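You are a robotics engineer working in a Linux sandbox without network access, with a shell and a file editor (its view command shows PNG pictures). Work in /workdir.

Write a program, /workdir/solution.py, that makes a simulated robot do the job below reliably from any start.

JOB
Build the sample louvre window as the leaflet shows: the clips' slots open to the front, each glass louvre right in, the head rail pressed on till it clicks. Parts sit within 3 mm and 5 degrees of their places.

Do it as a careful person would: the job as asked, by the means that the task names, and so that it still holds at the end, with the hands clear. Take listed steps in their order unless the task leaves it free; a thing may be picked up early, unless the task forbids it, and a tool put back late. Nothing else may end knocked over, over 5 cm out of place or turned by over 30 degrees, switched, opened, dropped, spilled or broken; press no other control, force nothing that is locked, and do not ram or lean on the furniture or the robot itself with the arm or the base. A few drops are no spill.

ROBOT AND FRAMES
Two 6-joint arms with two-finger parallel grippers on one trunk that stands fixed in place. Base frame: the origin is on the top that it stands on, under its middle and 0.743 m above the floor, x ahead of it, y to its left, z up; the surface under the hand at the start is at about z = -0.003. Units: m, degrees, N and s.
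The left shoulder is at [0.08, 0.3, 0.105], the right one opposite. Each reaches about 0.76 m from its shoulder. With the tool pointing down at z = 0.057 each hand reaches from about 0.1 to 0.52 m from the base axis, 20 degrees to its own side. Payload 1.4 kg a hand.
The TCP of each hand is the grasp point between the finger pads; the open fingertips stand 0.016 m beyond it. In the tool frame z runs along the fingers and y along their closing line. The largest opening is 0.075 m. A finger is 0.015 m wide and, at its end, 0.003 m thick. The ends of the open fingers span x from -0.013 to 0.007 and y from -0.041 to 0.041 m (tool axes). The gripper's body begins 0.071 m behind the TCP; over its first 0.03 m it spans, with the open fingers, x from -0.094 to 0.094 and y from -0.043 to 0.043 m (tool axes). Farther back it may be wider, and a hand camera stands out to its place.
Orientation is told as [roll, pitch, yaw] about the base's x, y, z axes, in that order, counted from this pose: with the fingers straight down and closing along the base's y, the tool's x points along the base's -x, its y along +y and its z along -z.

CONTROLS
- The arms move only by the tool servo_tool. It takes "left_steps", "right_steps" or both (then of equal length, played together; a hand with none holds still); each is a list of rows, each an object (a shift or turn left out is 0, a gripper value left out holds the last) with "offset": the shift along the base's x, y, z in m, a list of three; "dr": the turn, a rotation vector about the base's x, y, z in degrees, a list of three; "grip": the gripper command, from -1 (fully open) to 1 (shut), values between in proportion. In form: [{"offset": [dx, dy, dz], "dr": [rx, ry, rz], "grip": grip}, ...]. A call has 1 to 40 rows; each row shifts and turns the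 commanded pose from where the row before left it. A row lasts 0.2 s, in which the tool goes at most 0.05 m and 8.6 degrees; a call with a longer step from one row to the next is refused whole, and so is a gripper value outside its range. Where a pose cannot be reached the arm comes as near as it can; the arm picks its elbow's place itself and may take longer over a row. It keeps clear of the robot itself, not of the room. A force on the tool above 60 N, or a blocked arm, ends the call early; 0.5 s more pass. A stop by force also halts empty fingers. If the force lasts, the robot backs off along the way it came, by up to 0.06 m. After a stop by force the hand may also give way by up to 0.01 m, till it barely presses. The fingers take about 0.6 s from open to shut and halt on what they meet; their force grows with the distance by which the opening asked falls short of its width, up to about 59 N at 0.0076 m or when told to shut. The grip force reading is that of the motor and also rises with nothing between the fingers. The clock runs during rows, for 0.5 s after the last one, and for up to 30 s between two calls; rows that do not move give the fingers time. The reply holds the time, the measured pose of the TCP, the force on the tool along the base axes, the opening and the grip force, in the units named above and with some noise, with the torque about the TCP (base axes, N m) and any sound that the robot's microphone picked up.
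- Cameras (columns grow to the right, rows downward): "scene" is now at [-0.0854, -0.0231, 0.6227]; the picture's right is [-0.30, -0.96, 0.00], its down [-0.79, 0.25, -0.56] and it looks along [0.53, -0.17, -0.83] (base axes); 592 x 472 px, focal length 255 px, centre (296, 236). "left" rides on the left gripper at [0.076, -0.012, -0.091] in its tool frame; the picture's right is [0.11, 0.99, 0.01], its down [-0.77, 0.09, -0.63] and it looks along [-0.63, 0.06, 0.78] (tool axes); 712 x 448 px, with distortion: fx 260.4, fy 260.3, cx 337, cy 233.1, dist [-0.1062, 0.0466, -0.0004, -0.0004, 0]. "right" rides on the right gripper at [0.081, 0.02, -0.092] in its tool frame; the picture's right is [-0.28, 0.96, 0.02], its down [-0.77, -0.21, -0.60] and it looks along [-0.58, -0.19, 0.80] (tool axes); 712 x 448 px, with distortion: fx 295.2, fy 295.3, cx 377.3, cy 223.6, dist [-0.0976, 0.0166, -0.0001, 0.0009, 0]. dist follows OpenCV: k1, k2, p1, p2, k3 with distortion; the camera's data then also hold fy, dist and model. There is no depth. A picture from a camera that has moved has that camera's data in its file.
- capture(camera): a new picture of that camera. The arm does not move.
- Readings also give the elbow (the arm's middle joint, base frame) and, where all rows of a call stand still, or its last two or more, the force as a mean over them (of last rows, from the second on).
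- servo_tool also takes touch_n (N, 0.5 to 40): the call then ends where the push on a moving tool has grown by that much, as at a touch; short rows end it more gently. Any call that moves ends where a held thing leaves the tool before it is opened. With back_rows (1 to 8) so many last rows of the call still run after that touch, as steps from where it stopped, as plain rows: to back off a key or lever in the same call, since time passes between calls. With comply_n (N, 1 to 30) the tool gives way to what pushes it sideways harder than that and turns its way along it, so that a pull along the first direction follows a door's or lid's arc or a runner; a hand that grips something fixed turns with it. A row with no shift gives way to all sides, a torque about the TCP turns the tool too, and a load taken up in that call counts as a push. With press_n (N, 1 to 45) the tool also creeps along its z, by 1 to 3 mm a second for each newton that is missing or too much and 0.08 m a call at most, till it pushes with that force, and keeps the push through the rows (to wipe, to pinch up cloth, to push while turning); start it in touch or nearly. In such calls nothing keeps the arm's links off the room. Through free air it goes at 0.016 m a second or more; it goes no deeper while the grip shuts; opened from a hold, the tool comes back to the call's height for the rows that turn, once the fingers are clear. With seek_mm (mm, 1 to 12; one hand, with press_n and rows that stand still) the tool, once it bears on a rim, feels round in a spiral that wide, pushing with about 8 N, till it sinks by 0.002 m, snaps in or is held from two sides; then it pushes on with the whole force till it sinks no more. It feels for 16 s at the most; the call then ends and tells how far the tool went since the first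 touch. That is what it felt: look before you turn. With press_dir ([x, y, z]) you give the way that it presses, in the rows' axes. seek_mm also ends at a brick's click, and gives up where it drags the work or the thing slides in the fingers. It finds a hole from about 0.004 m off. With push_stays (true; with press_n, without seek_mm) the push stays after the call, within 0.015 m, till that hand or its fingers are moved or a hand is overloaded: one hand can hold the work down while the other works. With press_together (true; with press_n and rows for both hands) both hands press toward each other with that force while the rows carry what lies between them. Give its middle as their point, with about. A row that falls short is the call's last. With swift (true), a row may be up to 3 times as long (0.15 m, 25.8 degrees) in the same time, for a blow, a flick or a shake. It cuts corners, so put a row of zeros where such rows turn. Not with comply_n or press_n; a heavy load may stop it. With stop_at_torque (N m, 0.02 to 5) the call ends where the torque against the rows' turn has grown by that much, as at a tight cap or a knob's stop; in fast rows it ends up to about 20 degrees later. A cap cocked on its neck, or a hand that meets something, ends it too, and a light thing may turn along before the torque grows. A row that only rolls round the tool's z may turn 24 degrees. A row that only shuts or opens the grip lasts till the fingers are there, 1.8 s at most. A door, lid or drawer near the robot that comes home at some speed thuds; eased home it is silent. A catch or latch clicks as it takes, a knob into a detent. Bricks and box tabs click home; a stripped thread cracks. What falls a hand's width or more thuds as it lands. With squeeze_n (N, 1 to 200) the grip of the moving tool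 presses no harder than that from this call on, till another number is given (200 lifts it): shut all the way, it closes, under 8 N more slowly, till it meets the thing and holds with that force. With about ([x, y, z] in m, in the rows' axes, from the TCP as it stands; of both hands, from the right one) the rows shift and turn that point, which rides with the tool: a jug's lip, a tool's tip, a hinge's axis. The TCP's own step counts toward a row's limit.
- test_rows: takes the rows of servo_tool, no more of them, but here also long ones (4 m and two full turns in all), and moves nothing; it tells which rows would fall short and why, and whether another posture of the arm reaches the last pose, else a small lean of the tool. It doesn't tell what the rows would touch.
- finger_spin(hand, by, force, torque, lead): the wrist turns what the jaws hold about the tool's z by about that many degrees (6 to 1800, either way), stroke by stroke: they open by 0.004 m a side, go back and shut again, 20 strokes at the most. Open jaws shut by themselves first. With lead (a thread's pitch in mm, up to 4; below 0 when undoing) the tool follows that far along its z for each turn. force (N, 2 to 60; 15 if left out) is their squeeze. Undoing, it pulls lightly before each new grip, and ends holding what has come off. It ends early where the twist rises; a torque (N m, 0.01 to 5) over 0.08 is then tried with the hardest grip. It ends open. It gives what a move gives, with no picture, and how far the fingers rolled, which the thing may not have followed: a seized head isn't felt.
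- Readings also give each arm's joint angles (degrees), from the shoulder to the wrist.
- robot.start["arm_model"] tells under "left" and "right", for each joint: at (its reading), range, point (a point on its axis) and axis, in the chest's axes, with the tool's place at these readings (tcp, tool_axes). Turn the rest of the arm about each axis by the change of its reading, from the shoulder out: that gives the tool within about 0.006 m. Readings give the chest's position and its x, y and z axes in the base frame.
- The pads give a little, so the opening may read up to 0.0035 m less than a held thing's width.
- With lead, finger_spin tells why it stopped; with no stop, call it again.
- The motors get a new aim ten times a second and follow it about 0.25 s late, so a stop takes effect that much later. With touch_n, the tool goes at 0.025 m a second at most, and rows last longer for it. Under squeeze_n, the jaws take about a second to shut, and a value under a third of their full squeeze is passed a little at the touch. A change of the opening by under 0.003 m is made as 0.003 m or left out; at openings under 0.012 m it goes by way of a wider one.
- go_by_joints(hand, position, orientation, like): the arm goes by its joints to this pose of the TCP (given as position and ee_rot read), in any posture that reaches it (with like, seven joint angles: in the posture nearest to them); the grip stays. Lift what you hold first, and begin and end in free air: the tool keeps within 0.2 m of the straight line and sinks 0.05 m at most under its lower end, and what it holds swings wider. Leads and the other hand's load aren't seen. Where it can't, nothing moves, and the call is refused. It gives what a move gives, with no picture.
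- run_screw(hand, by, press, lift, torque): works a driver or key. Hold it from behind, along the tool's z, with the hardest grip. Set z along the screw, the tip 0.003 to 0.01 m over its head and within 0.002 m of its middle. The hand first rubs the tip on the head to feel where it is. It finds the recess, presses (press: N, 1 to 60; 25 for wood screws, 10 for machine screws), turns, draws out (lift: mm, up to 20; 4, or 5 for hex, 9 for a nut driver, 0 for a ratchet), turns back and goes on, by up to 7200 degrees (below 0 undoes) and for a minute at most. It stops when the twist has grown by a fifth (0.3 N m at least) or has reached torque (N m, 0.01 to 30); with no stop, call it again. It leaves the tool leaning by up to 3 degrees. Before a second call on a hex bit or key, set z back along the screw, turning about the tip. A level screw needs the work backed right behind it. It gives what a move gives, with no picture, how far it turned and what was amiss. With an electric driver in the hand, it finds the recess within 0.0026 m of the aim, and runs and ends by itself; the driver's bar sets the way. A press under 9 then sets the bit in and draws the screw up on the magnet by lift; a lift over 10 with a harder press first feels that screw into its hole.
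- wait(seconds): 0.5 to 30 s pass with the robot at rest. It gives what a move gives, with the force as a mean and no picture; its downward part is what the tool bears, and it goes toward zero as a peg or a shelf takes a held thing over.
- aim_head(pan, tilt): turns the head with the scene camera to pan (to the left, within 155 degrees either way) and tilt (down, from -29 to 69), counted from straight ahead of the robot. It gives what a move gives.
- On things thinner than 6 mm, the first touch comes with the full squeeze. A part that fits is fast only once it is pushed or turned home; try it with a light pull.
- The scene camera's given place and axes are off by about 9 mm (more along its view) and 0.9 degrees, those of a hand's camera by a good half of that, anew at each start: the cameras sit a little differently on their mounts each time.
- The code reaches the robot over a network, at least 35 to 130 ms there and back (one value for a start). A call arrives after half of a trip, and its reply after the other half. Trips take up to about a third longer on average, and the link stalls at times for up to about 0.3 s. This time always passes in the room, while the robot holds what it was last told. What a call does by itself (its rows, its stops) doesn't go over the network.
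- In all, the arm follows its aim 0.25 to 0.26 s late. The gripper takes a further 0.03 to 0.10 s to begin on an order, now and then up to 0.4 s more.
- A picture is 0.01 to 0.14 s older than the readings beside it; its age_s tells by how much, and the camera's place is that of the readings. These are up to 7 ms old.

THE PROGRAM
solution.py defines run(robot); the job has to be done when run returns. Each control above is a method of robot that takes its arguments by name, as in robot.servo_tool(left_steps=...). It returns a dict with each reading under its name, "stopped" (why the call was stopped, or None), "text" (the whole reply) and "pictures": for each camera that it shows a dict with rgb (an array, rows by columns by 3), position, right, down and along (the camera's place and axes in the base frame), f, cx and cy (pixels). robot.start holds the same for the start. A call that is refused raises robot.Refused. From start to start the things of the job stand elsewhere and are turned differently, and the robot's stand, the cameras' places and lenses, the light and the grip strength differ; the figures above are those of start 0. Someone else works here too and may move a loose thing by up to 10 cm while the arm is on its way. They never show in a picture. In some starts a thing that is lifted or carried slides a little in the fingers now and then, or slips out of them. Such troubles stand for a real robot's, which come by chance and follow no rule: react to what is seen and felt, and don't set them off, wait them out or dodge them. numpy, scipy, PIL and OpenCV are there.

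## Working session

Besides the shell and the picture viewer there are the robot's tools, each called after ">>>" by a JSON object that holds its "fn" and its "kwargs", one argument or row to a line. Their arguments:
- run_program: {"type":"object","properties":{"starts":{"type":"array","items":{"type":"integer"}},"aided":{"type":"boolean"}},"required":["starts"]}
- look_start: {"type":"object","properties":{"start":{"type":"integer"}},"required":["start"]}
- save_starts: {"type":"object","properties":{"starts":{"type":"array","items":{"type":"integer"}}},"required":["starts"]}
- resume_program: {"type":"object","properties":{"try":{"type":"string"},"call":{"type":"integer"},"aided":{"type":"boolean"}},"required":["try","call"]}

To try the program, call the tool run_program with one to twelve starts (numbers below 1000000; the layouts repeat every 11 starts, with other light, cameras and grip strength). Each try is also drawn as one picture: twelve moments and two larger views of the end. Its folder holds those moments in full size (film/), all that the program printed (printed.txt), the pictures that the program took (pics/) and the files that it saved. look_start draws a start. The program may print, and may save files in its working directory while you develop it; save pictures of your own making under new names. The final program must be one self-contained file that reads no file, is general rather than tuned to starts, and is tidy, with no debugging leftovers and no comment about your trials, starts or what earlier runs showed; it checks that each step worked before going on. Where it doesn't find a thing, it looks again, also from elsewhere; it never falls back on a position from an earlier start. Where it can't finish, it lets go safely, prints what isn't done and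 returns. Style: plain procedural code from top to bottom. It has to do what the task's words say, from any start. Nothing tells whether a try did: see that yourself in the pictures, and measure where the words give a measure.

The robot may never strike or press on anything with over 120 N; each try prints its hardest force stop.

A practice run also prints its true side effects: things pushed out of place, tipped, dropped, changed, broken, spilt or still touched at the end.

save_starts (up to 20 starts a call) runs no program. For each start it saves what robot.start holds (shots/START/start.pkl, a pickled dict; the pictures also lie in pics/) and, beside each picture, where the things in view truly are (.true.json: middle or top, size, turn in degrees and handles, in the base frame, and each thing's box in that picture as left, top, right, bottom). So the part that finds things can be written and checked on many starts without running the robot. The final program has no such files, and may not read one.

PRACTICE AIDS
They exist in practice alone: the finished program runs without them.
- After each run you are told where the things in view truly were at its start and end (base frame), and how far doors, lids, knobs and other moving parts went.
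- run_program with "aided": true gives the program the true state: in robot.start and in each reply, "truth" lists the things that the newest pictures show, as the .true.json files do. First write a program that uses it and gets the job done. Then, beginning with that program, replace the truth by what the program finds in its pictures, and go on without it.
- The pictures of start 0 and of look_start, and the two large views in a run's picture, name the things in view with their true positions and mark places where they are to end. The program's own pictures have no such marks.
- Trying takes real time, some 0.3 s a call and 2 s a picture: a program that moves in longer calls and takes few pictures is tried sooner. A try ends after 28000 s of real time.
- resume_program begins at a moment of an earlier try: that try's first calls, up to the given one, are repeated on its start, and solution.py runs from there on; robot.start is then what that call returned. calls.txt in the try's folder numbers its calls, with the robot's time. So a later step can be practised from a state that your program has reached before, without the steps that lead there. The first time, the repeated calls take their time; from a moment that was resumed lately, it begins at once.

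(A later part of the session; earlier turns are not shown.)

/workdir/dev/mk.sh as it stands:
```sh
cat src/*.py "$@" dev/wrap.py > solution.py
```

```bash
cd /workdir && cat src/g.py; cat dev/t0.py; cat dev/s.py
```

```text
# ------------------------------------------------------------------ building

NUDGE = np.array([3, 3, 0.3, 0.6, 0.1, 1])
SEATED = np.array([0.5, 0.5, 0.7, 1, 0.5, 0.7])


def watch(arm, point, side, whim):
    """Takes that hand to where it sees a point of the frame from one of the frame's sides."""
    target, side = apply(place(W.frame), np.multiply(point, size())), place(W.frame)[:3, :3] @ side
    shots = (look(arm, target, distance, side, cone, W.frame, whim, askance=28)
             for distance, cone in ((245, 35), (290, 50), (210, 65)))
    return next(filter(None, shots), None)


def edges_of(shot, thing):
    """Pixels and normals of the edges that a thing should show in a picture."""
    m = relative(shot, thing, W.x)
    return outline(shot, m, thing.kind, in_view(shot, thing, m))


def measure(part):
    """Sees with both hands where the frame and the held part are. False if one of them is gone."""
    arm, frame_seen, part_seen = part.on, [], []
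    for each in (arm, other_arm(arm)):
        shot = take(each)
        frame_seen.append(observe(shot, W.frame, NUDGE))
        part_seen.append(observe(shot, part, SLIP))
    return holds(arm, part) and any(part_seen) and part_seen[1] is not False and any(frame_seen)


def offset(part, at):
    """Shift and turn of a part against a pose in the frame, in that pose's axes."""
    return minus(inv(place(W.frame) @ at) @ place(part), np.eye(4))


def proud(part, at):
    """How far the worse end of a part stands out beyond a pose in the frame."""
    miss = offset(part, at)
    note("proud", part.kind.name, miss)  # dev
    return miss[2] + np.radians(abs(miss[4])) * part.kind.corners[-1, 0] if norm(miss[:2]) < 7 else np.inf


def holding_at(part, at):
    """The tool pose that brings a held part to this pose in the frame."""
    return carrying(part.on, place(W.frame) @ at)


def ways_round(part):
    """The turns after which a part is the same as before."""
    return pose(turn=[0 * Z, 180 * Z, 180 * X, 180 * Y][:4 if part.kind is LOUVRE else 2 if part is W.rail else 1])


def face_outward(part, seat):
    """Of the ways round that a held part fits its seat, takes the easiest one for the arm."""
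    ways = part.pose @ ways_round(part)
    part.pose = ways[leeway(solve(part.on, place(W.frame) @ seat @ inv(ways))).argmax()]


def oversee(part, inside, view, whim):
    """Takes the free hand to where it sees both the frame and the held part, clear of the part's way in."""
    arm = part.on
    arm.bound = solve(arm, holding_at(part, inside @ pose(-50 * Z)))
    shots = (watch(other_arm(arm), *view, whim + more) for more in (5, 100, 200))
    if not any(shot and len(edges_of(shot, part)[0]) > 40 and len(edges_of(shot, W.frame)[0]) > 130 for shot in shots):
        rest(other_arm(arm))
    arm.bound = None


def lead_in(part, ways, inside, *view):
    """Tries ways of poses in the frame, the first three by sight and the rest by feel, till a part is inside."""
    arm, name = part.on, part.kind.name
    if not travel(arm, solve(arm, holding_at(part, ways[0][0]))):
        raise Trouble("the " + name + " did not get to the frame")
    for i, (far, near, nearest, *by_feel) in enumerate(ways):
        oversee(part, inside, view, 100 * i)
        for at, tolerance in ((near, 3), (nearest, 1.3)):
            if not measure(part):
                raise Trouble("the " + name + " or the frame is out of place")
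            glide(arm, holding_at(part, at), step=5)
            settle(arm, holding_at(part, at), tolerance, 2)
        note("nearest", offset(part, nearest))  # dev
        glide(arm, *holding_at(part, np.repeat(by_feel, 4, 0)), step=2)
        if measure(part) and proud(part, inside) < 0:
            return
        if not holds(arm, part):
            set_opening(arm, opening_for(part, inv(part.pose)))
        glide(arm, pose(20 * (place(W.frame) @ inside)[:3, 2]) @ tool(arm), holding_at(part, far), step=4)
        settle(arm, holding_at(part, far), 3, 1)
        doubt(part, SLIP / 2)
    raise Trouble("the " + name + " does not go in")


def stands_out(shot, part):
    """Whether a picture shows those edges of a part that the rest of the work would not give as well."""
    (at, normals), things = edges_of(shot, part), W.things
    W.things = [t for t in things if t is not part]
    own = (cdist(at, np.vstack([edges_of(shot, t)[0] for t in whole(W.frame)])) > 3).all(1)
    W.things = things
    note("own", own.sum(), round(nearness(shot, at, normals, 2.5)[own].sum() / (own.sum() + 3), 2))  # dev
    return nearness(shot, at, normals, 2.5)[own].sum() > 0.38 * (own.sum() + 3)


def confirm(arm, part, side):
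    """Sees with that hand, if need be from several places, that a part sits in its seat."""
    shot = take(arm)
    for attempt in range(7):
        if shot and observe(shot, W.frame, NUDGE) and observe(shot, part, 3 * SEATED):
            miss = offset(part, part.pose)
            note("seated", part.kind.name, miss)  # dev
            near = abs(miss[2]) < 3 and norm(miss[:2]) < 6 and norm(miss[3:]) < 5  # sideways, the seat holds it
            if near and stands_out(shot, part):
                rest(W.left)
                return
            put(part, W.frame, place(W.frame) @ part.pose, SEATED)
        rest(other_arm(arm))
        if attempt == 2:
            search(W.frame)
        shot = watch(arm, np.minimum(part.pose[:3, 3] / size(), 150), side, 200)
    search(part)
    raise Trouble("the " + part.kind.name + " did not stay in its seat")


def lower(clip, height):
    """Takes a clip down its channel as far as the hand has room, easing off wherever it sticks."""
    arm, heights, stuck = clip.on, range(JAMB_TOP - 18, height, -4), 0
    # Drawn a little toward the shoulder, the clip comes free as the wrist yields, instead of wedging.
    down = holding_at(clip, pose(1.5 * X) @ np.array([clip_at(clip.kind, h) for h in heights]))
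    down = down[:max(3, np.cumprod(clearance(arm, solve(arm, down), 60, [clip]) > 4).sum())]
    done = 0
    while done < len(down) and stuck < 3:
        steps = down[done:done + 4]
        glide(arm, *steps, step=5)
        lag = minus(tool(arm), steps[-1])[2]
        note("lower", done, minus(tool(arm), steps[-1]))  # dev
        done += len(steps)
        if lag > 5:
            done, stuck = max(0, done - 1 - int(lag / 4)), stuck + 1
            glide(arm, *(down[done] @ spin(Y, [0, 2, -2, 0])), step=2)
    return down[0]


def fit_clip(kind, level):
    """Dips a corner of the clip's foot into the channel, slides it to the walls, stands it up and lowers it."""
    turn_frame()
    arm, height, clip = W.right, SILL_TOP + level * CLIP_HEIGHT, fetch(spare(kind))

    def at(lean, gap, rise, pull=0):
        # Under a downward push the soft wrist yields outward, away from the near jamb's back wall.
        return pose(X * (pull if kind is RIGHT_CLIP else 0.4 * gap)) @ leaning(kind, lean, gap, rise)

    ways = [[at(0.7, 2, 25), at(1, gap, 9), at(1, gap, 5), at(1, gap, -3), at(1, gap, -10, 2),
             at(1, -1.5, -10, 5), at(0, -1.5, -11, 5), at(0, 0, -16)] for gap in (1.7, 2.5, 1, 2)]
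    lead_in(clip, ways, clip_at(kind, JAMB_TOP - 6), (kind.side * CLIP_X, 0, 170), (0, -1, 0.5))
    top = lower(clip, height)
    if holds(arm, clip) and offset(clip, clip_at(kind, JAMB_TOP - 12))[2] > 0:
        glide(arm, pose(Z * 30) @ top, holding_at(clip, ways[0][0]), step=4)
        raise Trouble("the " + kind.name + " sticks at the top of its channel")
    set_opening(arm, 44 * size() + 15)
    put(clip, W.frame, place(W.frame) @ clip_at(kind, height), SEATED)
    glide(arm, top, before(arm, pose(Z * 19) @ top, 30), step=15)
    confirm(W.left, clip, (-0.4 * kind.side, -1, 0.6))


def fit_louvre(level):
    """Leads one corner of a louvre into the mouth of its slot, then the other, and pushes it right in."""
    turn_frame()
    arm, louvre, corner = W.left, take_louvre(), np.array([97.7, 0, -35]) * size()
    height = SILL_TOP + level * CLIP_HEIGHT
    seat = scaled(spin(X, 90 - SLOT_SLOPE, (0, 13.9, height + 5.7)) @ pose(Z * 35))
    face_outward(louvre, seat)

    def at(out, lead=0, gap=0, up=0, twist=0):
        turn = np.degrees(np.array([0, lead, -twist]) / (2 * corner[0]))
        return seat @ pose(corner + (-gap, up, out * size()), turn) @ pose(-corner)

    ways = [[at(out, 14, gap, up) for out in (78, 62, 57, 44)]
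            + [at(44, 14, gap, 4), at(37, 16, gap, 3), at(37, 16, -2, 0, -2.5), at(37, 7, -2, 0, -2.5),
               at(37, 7, -2, 0, 2.5), at(32, 0, -1, 0, 1.5)]
            for gap, up in ((2.5, -2.5), (3.5, -3.5), (2.5, -1.5), (4, -2.5))]
    lead_in(louvre, ways, at(39), (0, -35, height + 26), (0, -0.2, 1))
    for beyond in (4, 9, 15):
        glide(arm, holding_at(louvre, at(-beyond)), step=3)
        seen = measure(louvre)
        if not seen or proud(louvre, seat) < 1.5:
            break
    if holds(arm, louvre) and not ((seen or check(W.right, W.frame)) and proud(louvre, seat) < 2.5):
        glide(arm, holding_at(louvre, at(78)), step=4)
        raise Trouble("the louvre does not go right in")
    home = tool(arm)
    put(louvre, W.frame, place(W.frame) @ seat, SEATED)
    glide(arm, home)
    set_opening(arm, 26)
    glide(arm, home @ pose(-55 * Z), step=12)
    confirm(W.right, louvre, (0, -0.3, 1))


def clicked():
    return "snap" in W.heard or "click" in W.heard


def press(arm, at, point, force):
    """Presses down with a point of the tool, ever harder till the rail clicks or that force is reached."""
    q = solve(arm, at)
    way = q - np.outer(np.arange(0, force + 5, 4), give(arm, q, point))
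    for i in range(1, len(way)):
        if clicked() or arm.force[2] > force or not follow(arm, way[[i]], still=2):
            break
    note("pressed", 4 * i, arm.force, minus(tool(arm), at))  # dev
    follow(arm, way[i - 1::-1])


def fit_rail():
    """Dips the back edges of the rail's plugs into the jambs, slides them to the wall and pushes them in."""
    turn_frame()
    arm, rail, seat = W.right, take_rail(), scaled(spin(Z, 180, Z * JAMB_TOP))
    face_outward(rail, seat)
    W.heard = ""

    def at(lean, x, gap, rise, dip=0):
        edge = np.array([0, -11.5, -10]) * size()
        return seat @ pose((x, edge[1] + gap, rise), (9 * lean, dip, 0)) @ pose(-edge)

    ways = [[at(0.7, 0, gap, 22), at(1, x, gap, 8), at(1, x, gap, 4), at(1, x, gap, -3), at(1, x, gap, -8, 1),
             at(1, x, -4, -8, 1), at(0, x, -3, -10, 1), at(0, -1, -1, -15, 2.5)]
            for x, gap in ((-0.7, 1.5), (-2, 2.5), (0.5, 0.5), (-3, 1.5))]
    lead_in(rail, ways, seat @ pose(Z * 8.5 * size()), (0, 0, 170), (0, -1, 0.3))
    press(arm, tool(arm), 10 * Z, 10)
    home = tool(arm)
    put(rail, W.frame, place(W.frame) @ seat @ pose(Z * (0 if clicked() else 1.5)), SEATED)
    glide(arm, home)
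    set_opening(arm, 58)
    glide(arm, before(arm, home, 22), before(arm, home), step=12)
    confirm(W.left, rail, (0, -1, 0.3))


def press_rail_home():
    """Till the rail clicks, presses on its middle and its ends with the fingers as upright as they go."""
    arm = W.right
    for x in (0, 70, -50, 0):
        poses = place(W.frame) @ scaled(spin(Z, 180, (x, 0, JAMB_TOP + 17))) @ spin(Y, np.arange(170, 140, -2))
        poses = poses @ pose(-16 * Z)
        target = poses[np.minimum(leeway(solve(arm, poses)), 5).argmax()]
        if not clicked() and travel(arm, solve(arm, before(arm, target))):
            if observe(take(arm), W.rail, SEATED) is False:
                raise Trouble("the frame is out of place")
            set_opening(arm, 12)
            glide(arm, pose(Z * 6) @ target, step=8)
            settle(arm, pose(Z * 6) @ target, 2, 2)
            press(arm, target, 16 * Z, 52)
            glide(arm, pose(Z * 6) @ target, before(arm, target), step=12)
    if not clicked():
        raise Trouble("the head rail does not click")
    put(W.rail, W.frame, place(W.frame) @ scaled(spin(Z, 180, Z * JAMB_TOP)), SEATED)
    confirm(W.left, W.rail, (0, -1, 0.3))


# ------------------------------------------------------------------ the job


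def put_away(arm):
    """Sets down what a hand holds: where it was taken, or else on a free place. False if there is none."""
    thing = held(arm)
    places = list(place(thing.home[0]) @ thing.home[1] @ ways_round(thing))
    if thing.kind is not LOUVRE:
        places += [pose(np.r_[spot - places[0][:2, 3], 0]) @ places[0] for spot in free_spots(thing, ())]
    for at in [pose(Z * lift) @ at for lift in (0, 4, 8) for at in places]:
        if ease(arm, thing, at, (inv(place(thing)) @ tool(arm))[None])[0] > 0:
            set_down(arm, at)
            return True
    return False


def recover():
    """After a step has failed: finds what has fallen and the frame, and frees the hands for a new try."""
    for arm in W.arms:
        send(arm, [], still=3)
        if held(arm):
            observe(take(arm), held(arm), 3 * SLIP)
    search(W.frame)
    while W.fallen:
        search(W.fallen.pop())
    for arm in W.arms:
        if held(arm) and held(arm).kind is not LOUVRE:
            put_away(arm)
        rest(arm)


def persist(step, *arguments):
    for attempt in range(5):
        try:
            if attempt:
                recover()
            return step(*arguments)
        except Trouble as trouble:
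            if attempt == 4:
                raise
            print("Trying again:", trouble)


def clear_hands():
    """Sets down whatever the hands still hold and takes them away from the work."""
    for arm in W.arms:
        try:
            if held(arm) and not put_away(arm):
                print("Still in the %s hand, for want of a safe place: a %s." % (arm.name, held(arm).kind.name))
            rest(arm)
        except (Trouble, Lost, W.robot.Refused) as trouble:
            print("While clearing the %s hand: %s." % (arm.name, trouble))


def run(robot):
    begin(robot)
    try:
        survey()
        checkpoint("survey")  # dev
        persist(turn_frame)  # dev
        checkpoint("frame")  # dev
        for level in range(4):
            for kind in (LEFT_CLIP, RIGHT_CLIP):
                persist(fit_clip, kind, level)
                checkpoint(kind.name[0].upper() + str(level))  # dev
            persist(fit_louvre, level)
            checkpoint("G" + str(level))  # dev
        persist(fit_rail)
        persist(press_rail_home)
        print("The window is built.")
    except (Trouble, Lost, robot.Refused) as trouble:
        missing = [t.kind.name for t in spare(LEFT_CLIP, RIGHT_CLIP, LOUVRE, RAIL)]
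        print("The window is not finished: %s. Parts found but not fitted: %s." % (trouble, missing))
    clear_hands()

# one-paragraph summary of each try of a run
import sys,glob,re,numpy as np
n=sys.argv[1] if len(sys.argv)>1 else sorted(glob.glob('runs/*'))[-1][5:8]
for d in sorted(glob.glob(f'runs/{n}*')):
    o=[]
    for l in open(d+'/out.txt').read().split('\n'):
        w=l.split()
        if not w or w[0][0]=='#':continue
        if w[0][0]=='@':
            k=w[1]
            if k=='CHECKPOINT':o.append(w[2]+w[0])
            elif k=='nearest':o.append('.')
            elif k in('shift','rake','drag'):o.append(k[0])
            elif k in('search','found'):o.append(k[0].upper()+w[2][0]*(k=='search')+w[0])
            elif k=='pressed':o.append('p'+w[2])
        elif 'out of reach' in l:o.append('!'+w[1])
        elif '^^' not in l and '~~' not in l:o.append('<'+' '.join(w)[:110]+'>')
    print(d[5:],' '.join(o)[:1800])
```

```bash
cd /workdir && cp -r src dev/src_071 && sh dev/mk.sh dev/t0.py && python -c "import ast;ast.parse(open('solution.py').read())" && wc -l solution.py
```

```text
2203 solution.py
```

>>> {"fn": "run_program", "kwargs": {
  "starts": [102,103,104,105,106,107,108,109,110,111,112,113]
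}}

```text
start 102: the program ran to its end; ended at 863 s after 414 calls; force stops 0; side effects: none; picture: runs/071_start102/film.png
truly, at the start (base frame, m): louvre frame middle [0.484, -0.154, 0.101], turned 48.0 degrees; left blade clip middle [0.679, -0.245, 0.013], turned 29.0 degrees; right blade clip middle [0.696, -0.39, 0.013], turned 84.0 degrees; glass louvre middle [0.367, 0.176, 0.038], turned 149.0 degrees; left blade clip middle [0.363, -0.044, 0.013], turned -173.0 degrees; right blade clip middle [0.603, -0.192, 0.013], turned -36.0 degrees; glass louvre middle [0.346, 0.141, 0.038], turned 149.0 degrees; left blade clip middle [0.115, -0.09, 0.013], turned 148.0 degrees; right blade clip middle [0.225, -0.051, 0.013], turned 123.0 degrees; glass louvre middle [0.324, 0.106, 0.038], turned 149.0 degrees; left blade clip middle [0.166, 0.038, 0.013], turned 21.0 degrees; right blade clip middle [0.567, -0.297, 0.013], turned 10.0 degrees; glass louvre middle [0.303, 0.071, 0.038], turned 149.0 degrees; head rail middle [0.743, -0.197, 0.006], turned 145.0 degrees; blade stand middle [0.335, 0.123, 0.006], turned 149.0 degrees; leaflet middle [0.531, -0.508, 0.116], turned 156.0 degrees
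truly, at the end (base frame, m): louvre frame middle [0.322, -0.155, 0.101], turned -149.0 degrees; left blade clip middle [0.679, -0.245, 0.013], turned 29.0 degrees; right blade clip middle [0.696, -0.39, 0.013], turned 84.0 degrees; glass louvre middle [0.367, 0.176, 0.038], turned 149.0 degrees; left blade clip middle [0.418, -0.098, 0.048], turned -148.0 degrees; right blade clip middle [0.278, -0.402, 0.013], turned 179.0 degrees; glass louvre middle [0.345, 0.141, 0.038], turned 149.0 degrees; left blade clip middle [0.115, -0.09, 0.013], turned 148.0 degrees; right blade clip middle [0.197, -0.061, 0.013], turned 86.0 degrees; glass louvre middle [0.324, 0.106, 0.038], turned 149.0 degrees; left blade clip middle [0.166, 0.038, 0.013], turned 21.0 degrees; right blade clip middle [0.226, -0.211, 0.048], turned -149.0 degrees; glass louvre middle [0.275, 0.088, 0.038], turned 148.0 degrees; head rail middle [0.743, -0.197, 0.006], turned 145.0 degrees; blade stand middle [0.335, 0.123, 0.006], turned 149.0 degrees; leaflet middle [0.531, -0.508, 0.116], turned 156.0 degrees

start 103: the program ran to its end; ended at 1060 s after 572 calls; force stops 0; side effects: none; picture: runs/071_start103/film.png
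truly, at the start (base frame, m): louvre frame middle [0.426, -0.136, 0.106], turned -148.0 degrees; left blade clip middle [0.116, -0.092, 0.02], turned -83.0 degrees; right blade clip middle [0.424, -0.289, 0.02], turned 97.0 degrees; glass louvre middle [0.33, 0.216, 0.045], turned 124.0 degrees; left blade clip middle [0.198, 0.036, 0.02], turned -73.0 degrees; right blade clip middle [0.489, -0.412, 0.02], turned -38.0 degrees; glass louvre middle [0.297, 0.193, 0.045], turned 124.0 degrees; left blade clip middle [0.238, -0.051, 0.02], turned -46.0 degrees; right blade clip middle [0.584, -0.377, 0.02], turned -58.0 degrees; glass louvre middle [0.264, 0.17, 0.045], turned 124.0 degrees; left blade clip middle [0.366, -0.002, 0.02], turned 127.0 degrees; right blade clip middle [0.544, -0.475, 0.02], turned -73.0 degrees; glass louvre middle [0.23, 0.147, 0.045], turned 124.0 degrees; head rail middle [0.661, -0.315, 0.012], turned 97.0 degrees; blade stand middle [0.28, 0.181, 0.013], turned 124.0 degrees; leaflet middle [0.378, -0.553, 0.131], turned 125.0 degrees
truly, at the end (base frame, m): louvre frame middle [0.334, -0.167, 0.106], turned -154.0 degrees; left blade clip middle [0.433, -0.119, 0.096], turned -153.0 degrees; right blade clip middle [0.236, -0.217, 0.054], turned -153.0 degrees; glass louvre middle [0.328, -0.154, 0.187], turned -153.0 degrees; left blade clip middle [0.433, -0.119, 0.054], turned -154.0 degrees; right blade clip middle [0.236, -0.217, 0.096], turned -154.0 degrees; glass louvre middle [0.329, -0.153, 0.144], turned -154.0 degrees; left blade clip middle [0.433, -0.119, 0.139], turned -154.0 degrees; right blade clip middle [0.237, -0.217, 0.181], turned -155.0 degrees; glass louvre middle [0.328, -0.154, 0.102], turned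 -154.0 degrees; left blade clip middle [0.433, -0.119, 0.181], turned -153.0 degrees; right blade clip middle [0.236, -0.217, 0.139], turned -154.0 degrees; glass louvre middle [0.329, -0.153, 0.06], turned -154.0 degrees; head rail middle [0.334, -0.167, 0.217], turned 27.0 degrees; blade stand middle [0.28, 0.181, 0.013], turned 124.0 degrees; leaflet middle [0.378, -0.553, 0.131], turned 125.0 degrees

start 104: the program ran to its end; ended at 1004 s after 546 calls; force stops 0; side effects: none; picture: runs/071_start104/film.png
truly, at the start (base frame, m): louvre frame middle [0.34, -0.15, 0.085], turned 165.0 degrees; left blade clip middle [0.572, -0.242, 0.009], turned 176.0 degrees; right blade clip middle [0.659, -0.22, 0.009], turned -13.0 degrees; glass louvre middle [0.339, 0.203, 0.031], turned 130.0 degrees; left blade clip middle [0.189, 0.036, 0.009], turned 6.0 degrees; right blade clip middle [0.145, 0.106, 0.009], turned 147.0 degrees; glass louvre middle [0.312, 0.18, 0.031], turned 130.0 degrees; left blade clip middle [0.677, -0.297, 0.009], turned -71.0 degrees; right blade clip middle [0.514, -0.371, 0.009], turned -67.0 degrees; glass louvre middle [0.285, 0.157, 0.031], turned 130.0 degrees; left blade clip middle [0.122, -0.087, 0.009], turned -59.0 degrees; right blade clip middle [0.133, -0.028, 0.009], turned 90.0 degrees; glass louvre middle [0.258, 0.135, 0.031], turned 130.0 degrees; head rail middle [0.682, -0.065, 0.003], turned 153.0 degrees; blade stand middle [0.298, 0.169, 0.003], turned 130.0 degrees; leaflet middle [0.446, -0.549, 0.118], turned 143.0 degrees
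truly, at the end (base frame, m): louvre frame middle [0.357, -0.143, 0.085], turned -150.0 degrees; left blade clip middle [0.44, -0.095, 0.076], turned -150.0 degrees; right blade clip middle [0.274, -0.192, 0.15], turned -150.0 degrees; glass louvre middle [0.349, -0.132, 0.155], turned -150.0 degrees; left blade clip middle [0.439, -0.095, 0.113], turned -148.0 degrees; right blade clip middle [0.275, -0.192, 0.076], turned -150.0 degrees; glass louvre middle [0.35, -0.132, 0.118], turned -150.0 degrees; left blade clip middle [0.439, -0.095, 0.15], turned -148.0 degrees; right blade clip middle [0.274, -0.192, 0.113], turned -150.0 degrees; glass louvre middle [0.351, -0.131, 0.081], turned -150.0 degrees; left blade clip middle [0.44, -0.095, 0.039], turned -150.0 degrees; right blade clip middle [0.274, -0.192, 0.039], turned -150.0 degrees; glass louvre middle [0.351, -0.131, 0.044], turned -150.0 degrees; head rail middle [0.357, -0.143, 0.182], turned 30.0 degrees; blade stand middle [0.298, 0.169, 0.003], turned 130.0 degrees; leaflet middle [0.446, -0.549, 0.118], turned 143.0 degrees

start 105: the program ran to its end; ended at 1034 s after 540 calls; force stops 0; side effects: none; picture: runs/071_start105/film.png
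truly, at the start (base frame, m): louvre frame middle [0.376, -0.174, 0.092], turned -161.0 degrees; left blade clip middle [0.561, -0.319, 0.013], turned 125.0 degrees; right blade clip middle [0.23, -0.11, 0.013], turned 132.0 degrees; glass louvre middle [0.323, 0.215, 0.036], turned 136.0 degrees; left blade clip middle [0.145, -0.129, 0.013], turned -83.0 degrees; right blade clip middle [0.488, -0.472, 0.013], turned 99.0 degrees; glass louvre middle [0.297, 0.188, 0.036], turned 136.0 degrees; left blade clip middle [0.127, -0.046, 0.013], turned -104.0 degrees; right blade clip middle [0.623, -0.405, 0.013], turned -46.0 degrees; glass louvre middle [0.271, 0.161, 0.036], turned 136.0 degrees; left blade clip middle [0.223, 0.024, 0.013], turned 152.0 degrees; right blade clip middle [0.479, -0.405, 0.013], turned -46.0 degrees; glass louvre middle [0.245, 0.135, 0.036], turned 136.0 degrees; head rail middle [0.663, -0.294, 0.006], turned 120.0 degrees; leaflet middle [0.378, -0.605, 0.124], turned 135.0 degrees; blade stand middle [0.284, 0.175, 0.006], turned 136.0 degrees
truly, at the end (base frame, m): louvre frame middle [0.349, -0.138, 0.092], turned -150.0 degrees; left blade clip middle [0.437, -0.087, 0.044], turned -150.0 degrees; right blade clip middle [0.263, -0.189, 0.083], turned -150.0 degrees; glass louvre middle [0.342, -0.126, 0.166], turned 31.0 degrees; left blade clip middle [0.437, -0.087, 0.122], turned -150.0 degrees; right blade clip middle [0.263, -0.189, 0.044], turned -150.0 degrees; glass louvre middle [0.343, -0.125, 0.127], turned 30.0 degrees; left blade clip middle [0.436, -0.087, 0.161], turned -149.0 degrees; right blade clip middle [0.263, -0.19, 0.161], turned -151.0 degrees; glass louvre middle [0.342, -0.126, 0.089],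 turned 30.0 degrees; left blade clip middle [0.436, -0.088, 0.083], turned -148.0 degrees; right blade clip middle [0.262, -0.189, 0.122], turned -150.0 degrees; glass louvre middle [0.343, -0.125, 0.05], turned 31.0 degrees; head rail middle [0.349, -0.138, 0.194], turned -150.0 degrees; blade stand middle [0.284, 0.175, 0.006], turned 136.0 degrees; leaflet middle [0.378, -0.605, 0.124], turned 135.0 degrees

start 106: the program ran to its end; ended at 1118 s after 590 calls; force stops 0; side effects: none; picture: runs/071_start106/film.png
truly, at the start (base frame, m): louvre frame middle [0.442, -0.13, 0.108], turned -134.0 degrees; left blade clip middle [0.526, -0.267, 0.021], turned 68.0 degrees; right blade clip middle [0.267, -0.16, 0.021], turned 174.0 degrees; glass louvre middle [0.308, 0.221, 0.046], turned 141.0 degrees; left blade clip middle [0.657, -0.392, 0.021], turned 129.0 degrees; right blade clip middle [0.548, -0.378, 0.021], turned -124.0 degrees; glass louvre middle [0.282, 0.189, 0.046], turned 141.0 degrees; left blade clip middle [0.348, -0.082, 0.021], turned -56.0 degrees; right blade clip middle [0.598, -0.311, 0.021], turned -42.0 degrees; glass louvre middle [0.256, 0.158, 0.046], turned 141.0 degrees; left blade clip middle [0.265, 0.017, 0.021], turned -48.0 degrees; right blade clip middle [0.174, -0.023, 0.021], turned 135.0 degrees; glass louvre middle [0.231, 0.126, 0.046], turned 141.0 degrees; head rail middle [0.71, -0.16, 0.013], turned 177.0 degrees; blade stand middle [0.269, 0.174, 0.014], turned 141.0 degrees; leaflet middle [0.415, -0.509, 0.128], turned 133.0 degrees
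truly, at the end (base frame, m): louvre frame middle [0.323, -0.145, 0.108], turned -149.0 degrees; left blade clip middle [0.418, -0.089, 0.184], turned -149.0 degrees; right blade clip middle [0.228, -0.202, 0.055], turned -150.0 degrees; glass louvre middle [0.314, -0.132, 0.19], turned -149.0 degrees; left blade clip middle [0.418, -0.089, 0.098], turned -148.0 degrees; right blade clip middle [0.228, -0.202, 0.141], turned -151.0 degrees; glass louvre middle [0.315, -0.132, 0.147], turned 31.0 degrees; left blade clip middle [0.419, -0.089, 0.055], turned -149.0 degrees; right blade clip middle [0.227, -0.202, 0.184], turned -149.0 degrees; glass louvre middle [0.315, -0.132, 0.104], turned -149.0 degrees; left blade clip middle [0.418, -0.089, 0.141], turned -148.0 degrees; right blade clip middle [0.228, -0.202, 0.098], turned -150.0 degrees; glass louvre middle [0.316, -0.131, 0.061], turned -149.0 degrees; head rail middle [0.323, -0.145, 0.221], turned -149.0 degrees; blade stand middle [0.269, 0.173, 0.014], turned 141.0 degrees; leaflet middle [0.415, -0.509, 0.128], turned 133.0 degrees

start 107: the program ran to its end; ended at 1064 s after 585 calls; force stops 0; side effects: none; picture: runs/071_start107/film.png
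truly, at the start (base frame, m): louvre frame middle [0.423, -0.032, 0.093], turned -107.0 degrees; left blade clip middle [0.493, -0.299, 0.016], turned 116.0 degrees; right blade clip middle [0.112, -0.078, 0.016], turned 112.0 degrees; glass louvre middle [0.257, 0.225, 0.038], turned 126.0 degrees; left blade clip middle [0.336, 0.094, 0.016], turned -19.0 degrees; right blade clip middle [0.575, -0.398, 0.016], turned -39.0 degrees; glass louvre middle [0.228, 0.204, 0.038], turned 126.0 degrees; left blade clip middle [0.129, 0.109, 0.016], turned -28.0 degrees; right blade clip middle [0.176, -0.123, 0.016], turned -159.0 degrees; glass louvre middle [0.198, 0.183, 0.038], turned 126.0 degrees; left blade clip middle [0.612, -0.275, 0.016], turned 152.0 degrees; right blade clip middle [0.523, -0.243, 0.016], turned -29.0 degrees; glass louvre middle [0.169, 0.162, 0.038], turned 126.0 degrees; head rail middle [0.712, -0.199, 0.009], turned 121.0 degrees; blade stand middle [0.213, 0.194, 0.009], turned 126.0 degrees; leaflet middle [0.449, -0.53, 0.122], turned 142.0 degrees
truly, at the end (base frame, m): louvre frame middle [0.389, -0.154, 0.093], turned -154.0 degrees; left blade clip middle [0.478, -0.112, 0.122], turned -154.0 degrees; right blade clip middle [0.301, -0.197, 0.084], turned -154.0 degrees; glass louvre middle [0.384, -0.142, 0.052], turned -154.0 degrees; left blade clip middle [0.478, -0.112, 0.16], turned -154.0 degrees; right blade clip middle [0.301, -0.197, 0.16], turned -156.0 degrees; glass louvre middle [0.384, -0.142, 0.089], turned -154.0 degrees; left blade clip middle [0.478, -0.112, 0.084], turned -154.0 degrees; right blade clip middle [0.301, -0.197, 0.046], turned -155.0 degrees; glass louvre middle [0.384, -0.142, 0.127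], turned -154.0 degrees; left blade clip middle [0.478, -0.112, 0.046], turned -154.0 degrees; right blade clip middle [0.301, -0.197, 0.122], turned -154.0 degrees; glass louvre middle [0.384, -0.142, 0.165], turned -154.0 degrees; head rail middle [0.389, -0.154, 0.192], turned 26.0 degrees; blade stand middle [0.213, 0.194, 0.009], turned 126.0 degrees; leaflet middle [0.449, -0.53, 0.122], turned 142.0 degrees

start 108: the program ran to its end; ended at 1211 s after 620 calls; force stops 0; side effects: none; picture: runs/071_start108/film.png
truly, at the start (base frame, m): louvre frame middle [0.399, -0.141, 0.087], turned 71.0 degrees; left blade clip middle [0.586, -0.157, 0.012], turned 168.0 degrees; right blade clip middle [0.209, -0.006, 0.012], turned 146.0 degrees; glass louvre middle [0.274, 0.23, 0.034], turned 144.0 degrees; left blade clip middle [0.149, 0.048, 0.012], turned 148.0 degrees; right blade clip middle [0.772, -0.285, 0.012], turned 159.0 degrees; glass louvre middle [0.253, 0.201, 0.034], turned 144.0 degrees; left blade clip middle [0.224, -0.122, 0.012], turned 132.0 degrees; right blade clip middle [0.672, -0.31, 0.012], turned 130.0 degrees; glass louvre middle [0.232, 0.173, 0.034], turned 144.0 degrees; left blade clip middle [0.325, -0.032, 0.012], turned 135.0 degrees; right blade clip middle [0.556, -0.361, 0.012], turned 145.0 degrees; glass louvre middle [0.212, 0.144, 0.034], turned 144.0 degrees; head rail middle [0.711, -0.089, 0.006], turned 158.0 degrees; leaflet middle [0.453, -0.487, 0.123], turned 143.0 degrees; blade stand middle [0.243, 0.187, 0.006], turned 144.0 degrees
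truly, at the end (base frame, m): louvre frame middle [0.357, -0.107, 0.087], turned -152.0 degrees; left blade clip middle [0.441, -0.062, 0.079], turned -151.0 degrees; right blade clip middle [0.273, -0.153, 0.079], turned -152.0 degrees; glass louvre middle [0.351, -0.094, 0.157], turned -152.0 degrees; left blade clip middle [0.441, -0.062, 0.152], turned -152.0 degrees; right blade clip middle [0.273, -0.152, 0.152], turned -152.0 degrees; glass louvre middle [0.351, -0.095, 0.121], turned -152.0 degrees; left blade clip middle [0.441, -0.062, 0.115], turned -152.0 degrees; right blade clip middle [0.274, -0.153, 0.115], turned -152.0 degrees; glass louvre middle [0.351, -0.095, 0.047], turned -151.0 degrees; left blade clip middle [0.441, -0.062, 0.042], turned -151.0 degrees; right blade clip middle [0.273, -0.153, 0.042], turned -152.0 degrees; glass louvre middle [0.351, -0.095, 0.084], turned -152.0 degrees; head rail middle [0.357, -0.107, 0.184], turned 28.0 degrees; blade stand middle [0.242, 0.186, 0.006], turned 144.0 degrees; leaflet middle [0.453, -0.487, 0.123], turned 143.0 degrees

start 109: the program ran to its end; ended at 1229 s after 657 calls; force stops 0; side effects: none; picture: runs/071_start109/film.png
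truly, at the start (base frame, m): louvre frame middle [0.426, -0.134, 0.099], turned 63.0 degrees; left blade clip middle [0.666, -0.35, 0.016], turned -27.0 degrees; right blade clip middle [0.703, -0.272, 0.016], turned -43.0 degrees; glass louvre middle [0.374, 0.205, 0.039], turned 157.0 degrees; left blade clip middle [0.243, 0.011, 0.016], turned -24.0 degrees; right blade clip middle [0.178, 0.122, 0.016], turned 0.0 degrees; glass louvre middle [0.359, 0.169, 0.039], turned 157.0 degrees; left blade clip middle [0.064, -0.09, 0.016], turned 166.0 degrees; right blade clip middle [0.626, -0.221, 0.016], turned 28.0 degrees; glass louvre middle [0.343, 0.133, 0.039], turned 157.0 degrees; left blade clip middle [0.249, -0.111, 0.016], turned -171.0 degrees; right blade clip middle [0.565, -0.303, 0.016], turned 152.0 degrees; glass louvre middle [0.328, 0.097, 0.039], turned 157.0 degrees; head rail middle [0.751, -0.153, 0.008], turned 112.0 degrees; blade stand middle [0.351, 0.151, 0.009], turned 157.0 degrees; leaflet middle [0.568, -0.527, 0.127], turned 134.0 degrees
truly, at the end (base frame, m): louvre frame middle [0.326, -0.142, 0.099], turned -151.0 degrees; left blade clip middle [0.419, -0.091, 0.171], turned -151.0 degrees; right blade clip middle [0.234, -0.194, 0.171], turned -153.0 degrees; glass louvre middle [0.319, -0.129, 0.095], turned -151.0 degrees; left blade clip middle [0.419, -0.091, 0.13], turned -151.0 degrees; right blade clip middle [0.234, -0.194, 0.089], turned -151.0 degrees; glass louvre middle [0.32, -0.128, 0.054], turned -151.0 degrees; left blade clip middle [0.419, -0.091, 0.089], turned -149.0 degrees; right blade clip middle [0.234, -0.194, 0.13], turned -152.0 degrees; glass louvre middle [0.319, -0.129, 0.136], turned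 -151.0 degrees; left blade clip middle [0.419, -0.09, 0.049], turned -151.0 degrees; right blade clip middle [0.234, -0.194, 0.049], turned -151.0 degrees; glass louvre middle [0.32, -0.128, 0.177], turned -151.0 degrees; head rail middle [0.326, -0.142, 0.206], turned -151.0 degrees; blade stand middle [0.351, 0.151, 0.009], turned 157.0 degrees

start 110: the program ran to its end; ended at 1014 s after 554 calls; force stops 0; side effects: none; picture: runs/071_start110/film.png
truly, at the start (base frame, m): louvre frame middle [0.321, -0.161, 0.094], turned -156.0 degrees; left blade clip middle [0.518, -0.406, 0.016], turned -76.0 degrees; right blade clip middle [0.069, -0.081, 0.016], turned 124.0 degrees; glass louvre middle [0.33, 0.125, 0.038], turned 129.0 degrees; left blade clip middle [0.12, -0.133, 0.016], turned 130.0 degrees; right blade clip middle [0.395, -0.431, 0.016], turned -87.0 degrees; glass louvre middle [0.301, 0.102, 0.038], turned 129.0 degrees; left blade clip middle [0.107, 0.095, 0.016], turned -42.0 degrees; right blade clip middle [0.165, -0.047, 0.016], turned -6.0 degrees; glass louvre middle [0.273, 0.079, 0.038], turned 129.0 degrees; left blade clip middle [0.415, -0.51, 0.016], turned 135.0 degrees; right blade clip middle [0.367, -0.327, 0.016], turned 93.0 degrees; glass louvre middle [0.245, 0.056, 0.038], turned 129.0 degrees; head rail middle [0.605, -0.337, 0.009], turned 111.0 degrees; leaflet middle [0.264, -0.601, 0.129], turned 128.0 degrees; blade stand middle [0.287, 0.09, 0.009], turned 129.0 degrees
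truly, at the end (base frame, m): louvre frame middle [0.371, -0.121, 0.094], turned -149.0 degrees; left blade clip middle [0.456, -0.07, 0.161], turned -149.0 degrees; right blade clip middle [0.286, -0.172, 0.085], turned -150.0 degrees; glass louvre middle [0.364, -0.109, 0.052], turned -149.0 degrees; left blade clip middle [0.456, -0.07, 0.085], turned -149.0 degrees; right blade clip middle [0.286, -0.172, 0.161], turned -150.0 degrees; glass louvre middle [0.364, -0.108, 0.09], turned -149.0 degrees; left blade clip middle [0.456, -0.07, 0.123], turned -148.0 degrees; right blade clip middle [0.286, -0.172, 0.123], turned -150.0 degrees; glass louvre middle [0.364, -0.109, 0.128], turned -149.0 degrees; left blade clip middle [0.456, -0.07, 0.046], turned -149.0 degrees; right blade clip middle [0.286, -0.172, 0.046], turned -150.0 degrees; glass louvre middle [0.365, -0.108, 0.167], turned -149.0 degrees; head rail middle [0.371, -0.121, 0.194], turned -149.0 degrees; blade stand middle [0.287, 0.09, 0.009], turned 129.0 degrees; leaflet middle [0.264, -0.601, 0.129], turned 128.0 degrees

start 111: the program ran to its end; ended at 1063 s after 541 calls; force stops 0; side effects: none; picture: runs/071_start111/film.png
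truly, at the start (base frame, m): louvre frame middle [0.349, -0.213, 0.093], turned 141.0 degrees; left blade clip middle [0.62, -0.27, 0.017], turned 45.0 degrees; right blade clip middle [0.699, -0.33, 0.017], turned -64.0 degrees; glass louvre middle [0.239, 0.205, 0.039], turned 141.0 degrees; left blade clip middle [0.352, 0.044, 0.017], turned -70.0 degrees; right blade clip middle [0.211, 0.011, 0.017], turned 125.0 degrees; glass louvre middle [0.217, 0.177, 0.039], turned 141.0 degrees; left blade clip middle [0.541, -0.288, 0.017], turned -176.0 degrees; right blade clip middle [0.205, -0.112, 0.017], turned 156.0 degrees; glass louvre middle [0.195, 0.15, 0.039], turned 141.0 degrees; left blade clip middle [0.105, -0.019, 0.017], turned 157.0 degrees; right blade clip middle [0.627, -0.396, 0.017], turned 139.0 degrees; glass louvre middle [0.173, 0.122, 0.039], turned 141.0 degrees; head rail middle [0.737, -0.149, 0.01], turned -73.0 degrees; blade stand middle [0.206, 0.163, 0.011], turned 141.0 degrees; leaflet middle [0.493, -0.552, 0.142], turned 141.0 degrees
truly, at the end (base frame, m): louvre frame middle [0.388, -0.139, 0.093], turned -152.0 degrees; left blade clip middle [0.473, -0.094, 0.158], turned -152.0 degrees; right blade clip middle [0.304, -0.185, 0.158], turned -154.0 degrees; glass louvre middle [0.383, -0.127, 0.089], turned -152.0 degrees; left blade clip middle [0.473, -0.094, 0.121], turned -152.0 degrees; right blade clip middle [0.304, -0.184, 0.121], turned -153.0 degrees; glass louvre middle [0.382, -0.126, 0.052], turned -152.0 degrees; left blade clip middle [0.473, -0.094, 0.047], turned -152.0 degrees; right blade clip middle [0.304, -0.184, 0.084], turned -152.0 degrees; glass louvre middle [0.383, -0.127, 0.126],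 turned -152.0 degrees; left blade clip middle [0.473, -0.094, 0.084], turned -152.0 degrees; right blade clip middle [0.303, -0.184, 0.047], turned -152.0 degrees; glass louvre middle [0.382, -0.127, 0.163], turned -152.0 degrees; head rail middle [0.388, -0.139, 0.19], turned -152.0 degrees; blade stand middle [0.206, 0.163, 0.011], turned 141.0 degrees; leaflet middle [0.493, -0.552, 0.142], turned 141.0 degrees

start 112: the program ran to its end; ended at 976 s after 528 calls; force stops 0; side effects: none; picture: runs/071_start112/film.png
truly, at the start (base frame, m): louvre frame middle [0.31, -0.101, 0.092], turned -129.0 degrees; left blade clip middle [0.571, -0.282, 0.017], turned 13.0 degrees; right blade clip middle [0.197, 0.025, 0.017], turned -53.0 degrees; glass louvre middle [0.305, 0.206, 0.038], turned 124.0 degrees; left blade clip middle [0.63, -0.231, 0.017], turned 149.0 degrees; right blade clip middle [0.568, -0.392, 0.017], turned 120.0 degrees; glass louvre middle [0.276, 0.186, 0.038], turned 124.0 degrees; left blade clip middle [0.073, 0.11, 0.017], turned 137.0 degrees; right blade clip middle [0.452, -0.237, 0.017], turned -34.0 degrees; glass louvre middle [0.247, 0.167, 0.038], turned 124.0 degrees; left blade clip middle [0.094, -0.119, 0.017], turned -121.0 degrees; right blade clip middle [0.128, 0.022, 0.017], turned 159.0 degrees; glass louvre middle [0.218, 0.147, 0.038], turned 124.0 degrees; head rail middle [0.647, -0.128, 0.01], turned 154.0 degrees; blade stand middle [0.262, 0.177, 0.01], turned 124.0 degrees; leaflet middle [0.524, -0.554, 0.121], turned 150.0 degrees
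truly, at the end (base frame, m): louvre frame middle [0.346, -0.145, 0.092], turned -149.0 degrees; left blade clip middle [0.428, -0.096, 0.12], turned -149.0 degrees; right blade clip middle [0.266, -0.195, 0.12], turned -149.0 degrees; glass louvre middle [0.34, -0.133, 0.161], turned 31.0 degrees; left blade clip middle [0.428, -0.096, 0.156], turned -149.0 degrees; right blade clip middle [0.266, -0.195, 0.046], turned -149.0 degrees; glass louvre middle [0.34, -0.133, 0.125], turned 31.0 degrees; left blade clip middle [0.428, -0.096, 0.083], turned -149.0 degrees; right blade clip middle [0.266, -0.195, 0.156], turned -149.0 degrees; glass louvre middle [0.34, -0.133, 0.088], turned 31.0 degrees; left blade clip middle [0.428, -0.096, 0.046], turned -148.0 degrees; right blade clip middle [0.266, -0.195, 0.083], turned -149.0 degrees; glass louvre middle [0.34, -0.134, 0.051], turned 31.0 degrees; head rail middle [0.346, -0.145, 0.188], turned -148.0 degrees; blade stand middle [0.262, 0.177, 0.01], turned 124.0 degrees; leaflet middle [0.524, -0.554, 0.121], turned 150.0 degrees

start 113: the program ran to its end; ended at 1297 s after 678 calls; force stops 0; side effects: none; picture: runs/071_start113/film.png
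truly, at the start (base frame, m): louvre frame middle [0.484, -0.154, 0.101], turned 48.0 degrees; left blade clip middle [0.679, -0.245, 0.013], turned 29.0 degrees; right blade clip middle [0.696, -0.39, 0.013], turned 84.0 degrees; glass louvre middle [0.367, 0.176, 0.038], turned 149.0 degrees; left blade clip middle [0.363, -0.044, 0.013], turned -173.0 degrees; right blade clip middle [0.603, -0.192, 0.013], turned -36.0 degrees; glass louvre middle [0.346, 0.141, 0.038], turned 149.0 degrees; left blade clip middle [0.115, -0.09, 0.013], turned 148.0 degrees; right blade clip middle [0.225, -0.051, 0.013], turned 123.0 degrees; glass louvre middle [0.324, 0.106, 0.038], turned 149.0 degrees; left blade clip middle [0.166, 0.038, 0.013], turned 21.0 degrees; right blade clip middle [0.567, -0.297, 0.013], turned 10.0 degrees; glass louvre middle [0.303, 0.071, 0.038], turned 149.0 degrees; head rail middle [0.743, -0.197, 0.006], turned 145.0 degrees; blade stand middle [0.335, 0.123, 0.006], turned 149.0 degrees; leaflet middle [0.531, -0.508, 0.116], turned 156.0 degrees
truly, at the end (base frame, m): louvre frame middle [0.345, -0.142, 0.101], turned -151.0 degrees; left blade clip middle [0.442, -0.088, 0.177], turned -150.0 degrees; right blade clip middle [0.248, -0.196, 0.177], turned -152.0 degrees; glass louvre middle [0.338, -0.128, 0.183], turned -151.0 degrees; left blade clip middle [0.442, -0.088, 0.134], turned -151.0 degrees; right blade clip middle [0.248, -0.196, 0.134], turned -152.0 degrees; glass louvre middle [0.338, -0.128, 0.14], turned -151.0 degrees; left blade clip middle [0.442, -0.087, 0.048], turned -151.0 degrees; right blade clip middle [0.248, -0.196, 0.091], turned -152.0 degrees; glass louvre middle [0.338, -0.128, 0.097],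 turned -151.0 degrees; left blade clip middle [0.443, -0.088, 0.091], turned -151.0 degrees; right blade clip middle [0.248, -0.196, 0.048], turned -151.0 degrees; glass louvre middle [0.338, -0.127, 0.054], turned -151.0 degrees; head rail middle [0.345, -0.142, 0.214], turned -151.0 degrees; blade stand middle [0.335, 0.123, 0.006], turned 149.0 degrees; leaflet middle [0.531, -0.508, 0.116], turned 156.0 degrees
```

```bash
cd /workdir; python dev/s.py 071; cat runs/071_start102/printed.txt | tail -20
```

```text
071_start102 survey@58 s s s d d Sf@126 F@133 d frame@153 . . L0@198 . <!! 223 ['thud']> R0@226 Sl@229 F@232 Sl@235 F@241 Sl@244 F@247 Sl@250 F@253 Sl@256 F@259 Sl@262 F@268 Sl@271 F@277 Sl@280 F@286 <Trying again: can't get hold of a louvre> Sf@288 F@292 Sl@297 F@300 Sl@303 F@306 Sl@309 F@315 Sl@318 F@321 Sl@324 F@327 Sl@330 F@343 Sl@346 F@349 Sl@352 F@355 <Trying again: can't get hold of a louvre> Sf@357 F@360 <Trying again: the louvre or the frame is out of place> Sf@377 F@381 <Trying again: the louvre or the frame is out of place> Sf@391 F@395 <The window is not finished: the louvre or the frame is out of place. Parts found but not fitted: ['head rail',> Sl@409 F@412 <cpu 126 real 894 calls 415>
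071_start103 survey@45 d frame@66 . L0@97 s . R0@143 . G0@173 s . L1@217 s . R1@260 . G1@290 s . L2@336 s . R2@377 . G2@406 s . L3@445 s . R3@488 . G3@516 r Sh@524 F@528 . p12 <!! 563 ['snap']> p8 <The window is built.> <cpu 106 real 1300 calls 573>
071_start104 survey@42 d frame@56 . L0@87 s . R0@130 . G0@159 . L1@189 s . R1@233 . G1@263 s . L2@306 s . R2@349 . G2@379 s . L3@421 s . R3@462 . G3@494 s . <!! 533 ['snap']> p12 <The window is built.> <cpu 108 real 1346 calls 547>
071_start105 survey@45 s d frame@73 . L0@104 . <!! 130 ['thud']> R0@133 . G0@162 . L1@192 . R1@221 . G1@250 s . L2@293 s . R2@336 . G2@364 s . L3@404 s . R3@447 . G3@475 r Sh@484 F@488 . p12 <!! 531 ['snap']> p36 <The window is built.> <cpu 105 real 1341 calls 541>
071_start106 survey@46 s s d frame@93 . L0@124 . <!! 150 ['thud']> R0@153 . G0@181 . L1@214 s . R1@258 . G1@286 s . L2@330 s . R2@376 . G2@407 s . L3@450 s . R3@494 . G3@523 s . p12 <!! 581 ['snap']> p28 <The window is built.> <cpu 107 real 1417 calls 591>
071_start107 survey@43 d frame@57 . . . L0@117 . <!! 142 ['thud']> R0@145 . G0@173 s . L1@220 s . R1@262 . G1@290 s . L2@335 s . R2@378 . G2@408 s . L3@449 s . R3@492 . G3@523 r Sh@533 F@539 . p12 <!! 576 ['snap']> p8 <The window is built.> <cpu 113 real 1386 calls 586>
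071_start108 survey@48 s s Sl@66 F@77 d frame@91 . L0@124 . R0@154 . G0@183 . L1@215 . R1@246 . G1@276 s . L2@319 s . R2@365 . G2@395 s . . . L3@462 r Sr@471 F@475 . R3@502 . G3@533 s <Trying again: no way to set down the head rail> Sf@543 F@550 s . p12 <!! 611 ['snap']> p8 <The window is built.> <cpu 198 real 1585 calls 621>
071_start109 survey@42 s d d frame@86 . L0@119 . <!! 144 ['thud']> R0@147 . G0@176 s . L1@222 s . R1@264 . G1@292 s . L2@336 s s . R2@393 . G2@421 s s . L3@477 r Sr@486 F@490 s s . R3@546 . G3@576 r Sh@586 F@590 s . p12 <!! 648 ['snap']> p32 <The window is built.> <cpu 132 real 1489 calls 658>
071_start110 survey@36 d frame@51 . L0@84 . R0@114 . G0@143 s . L1@190 s !194 !195 <short [-1.3 3.16 -9.57 -0.03 -0.12 0.13]> s . R1@243 . G1@272 s . L2@317 s . R2@364 . G2@393 s . L3@433 s . R3@474 . G3@504 . p12 <!! 545 ['snap']> p40 <The window is built.> <cpu 100 real 1358 calls 555>
071_start111 survey@42 d frame@56 . L0@88 . R0@117 . G0@145 s . L1@192 . R1@226 . G1@254 s . L2@296 s . R2@341 . G2@370 s . L3@411 s . R3@451 . G3@479 r Sh@489 F@493 . p12 <!! 532 ['snap']> p24 <The window is built.> <cpu 111 real 1404 calls 542>
071_start112 survey@41 d frame@55 s . L0@100 . R0@132 . G0@161 s . L1@206 . R1@238 . G1@266 s . L2@313 . R2@342 . G2@371 . L3@397 s . R3@437 . G3@465 s . p12 <!! 516 ['snap']> p24 <The window is built.> <cpu 101 real 1303 calls 529>
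071_start113 survey@49 s s d d frame@107 !111 !112 <short [ 1.72 6. -13.96 -0.1 0.03 0.16]> s . L0@160 . R0@191 . G0@222 s . L1@268 s . R1@312 . G1@342 s . L2@385 s . R2@431 . G2@460 s s . L3@516 s . R3@560 . G3@588 r Sh@597 F@601 <!! 609 ['stopped in row 7 (right hand): the held thing left the tool; the commanded pose is now the measured o> <Trying again: the head rail slipped out of the fingers> Sf@611 F@618 Sh@618 <afresh right [ 1.26 1.06 -5.28 5.81 3.06 0.88]> F@625 . p12 <!! 669 ['snap']> p36 <The window is built.> <cpu 148 real 1542 calls 679>
```

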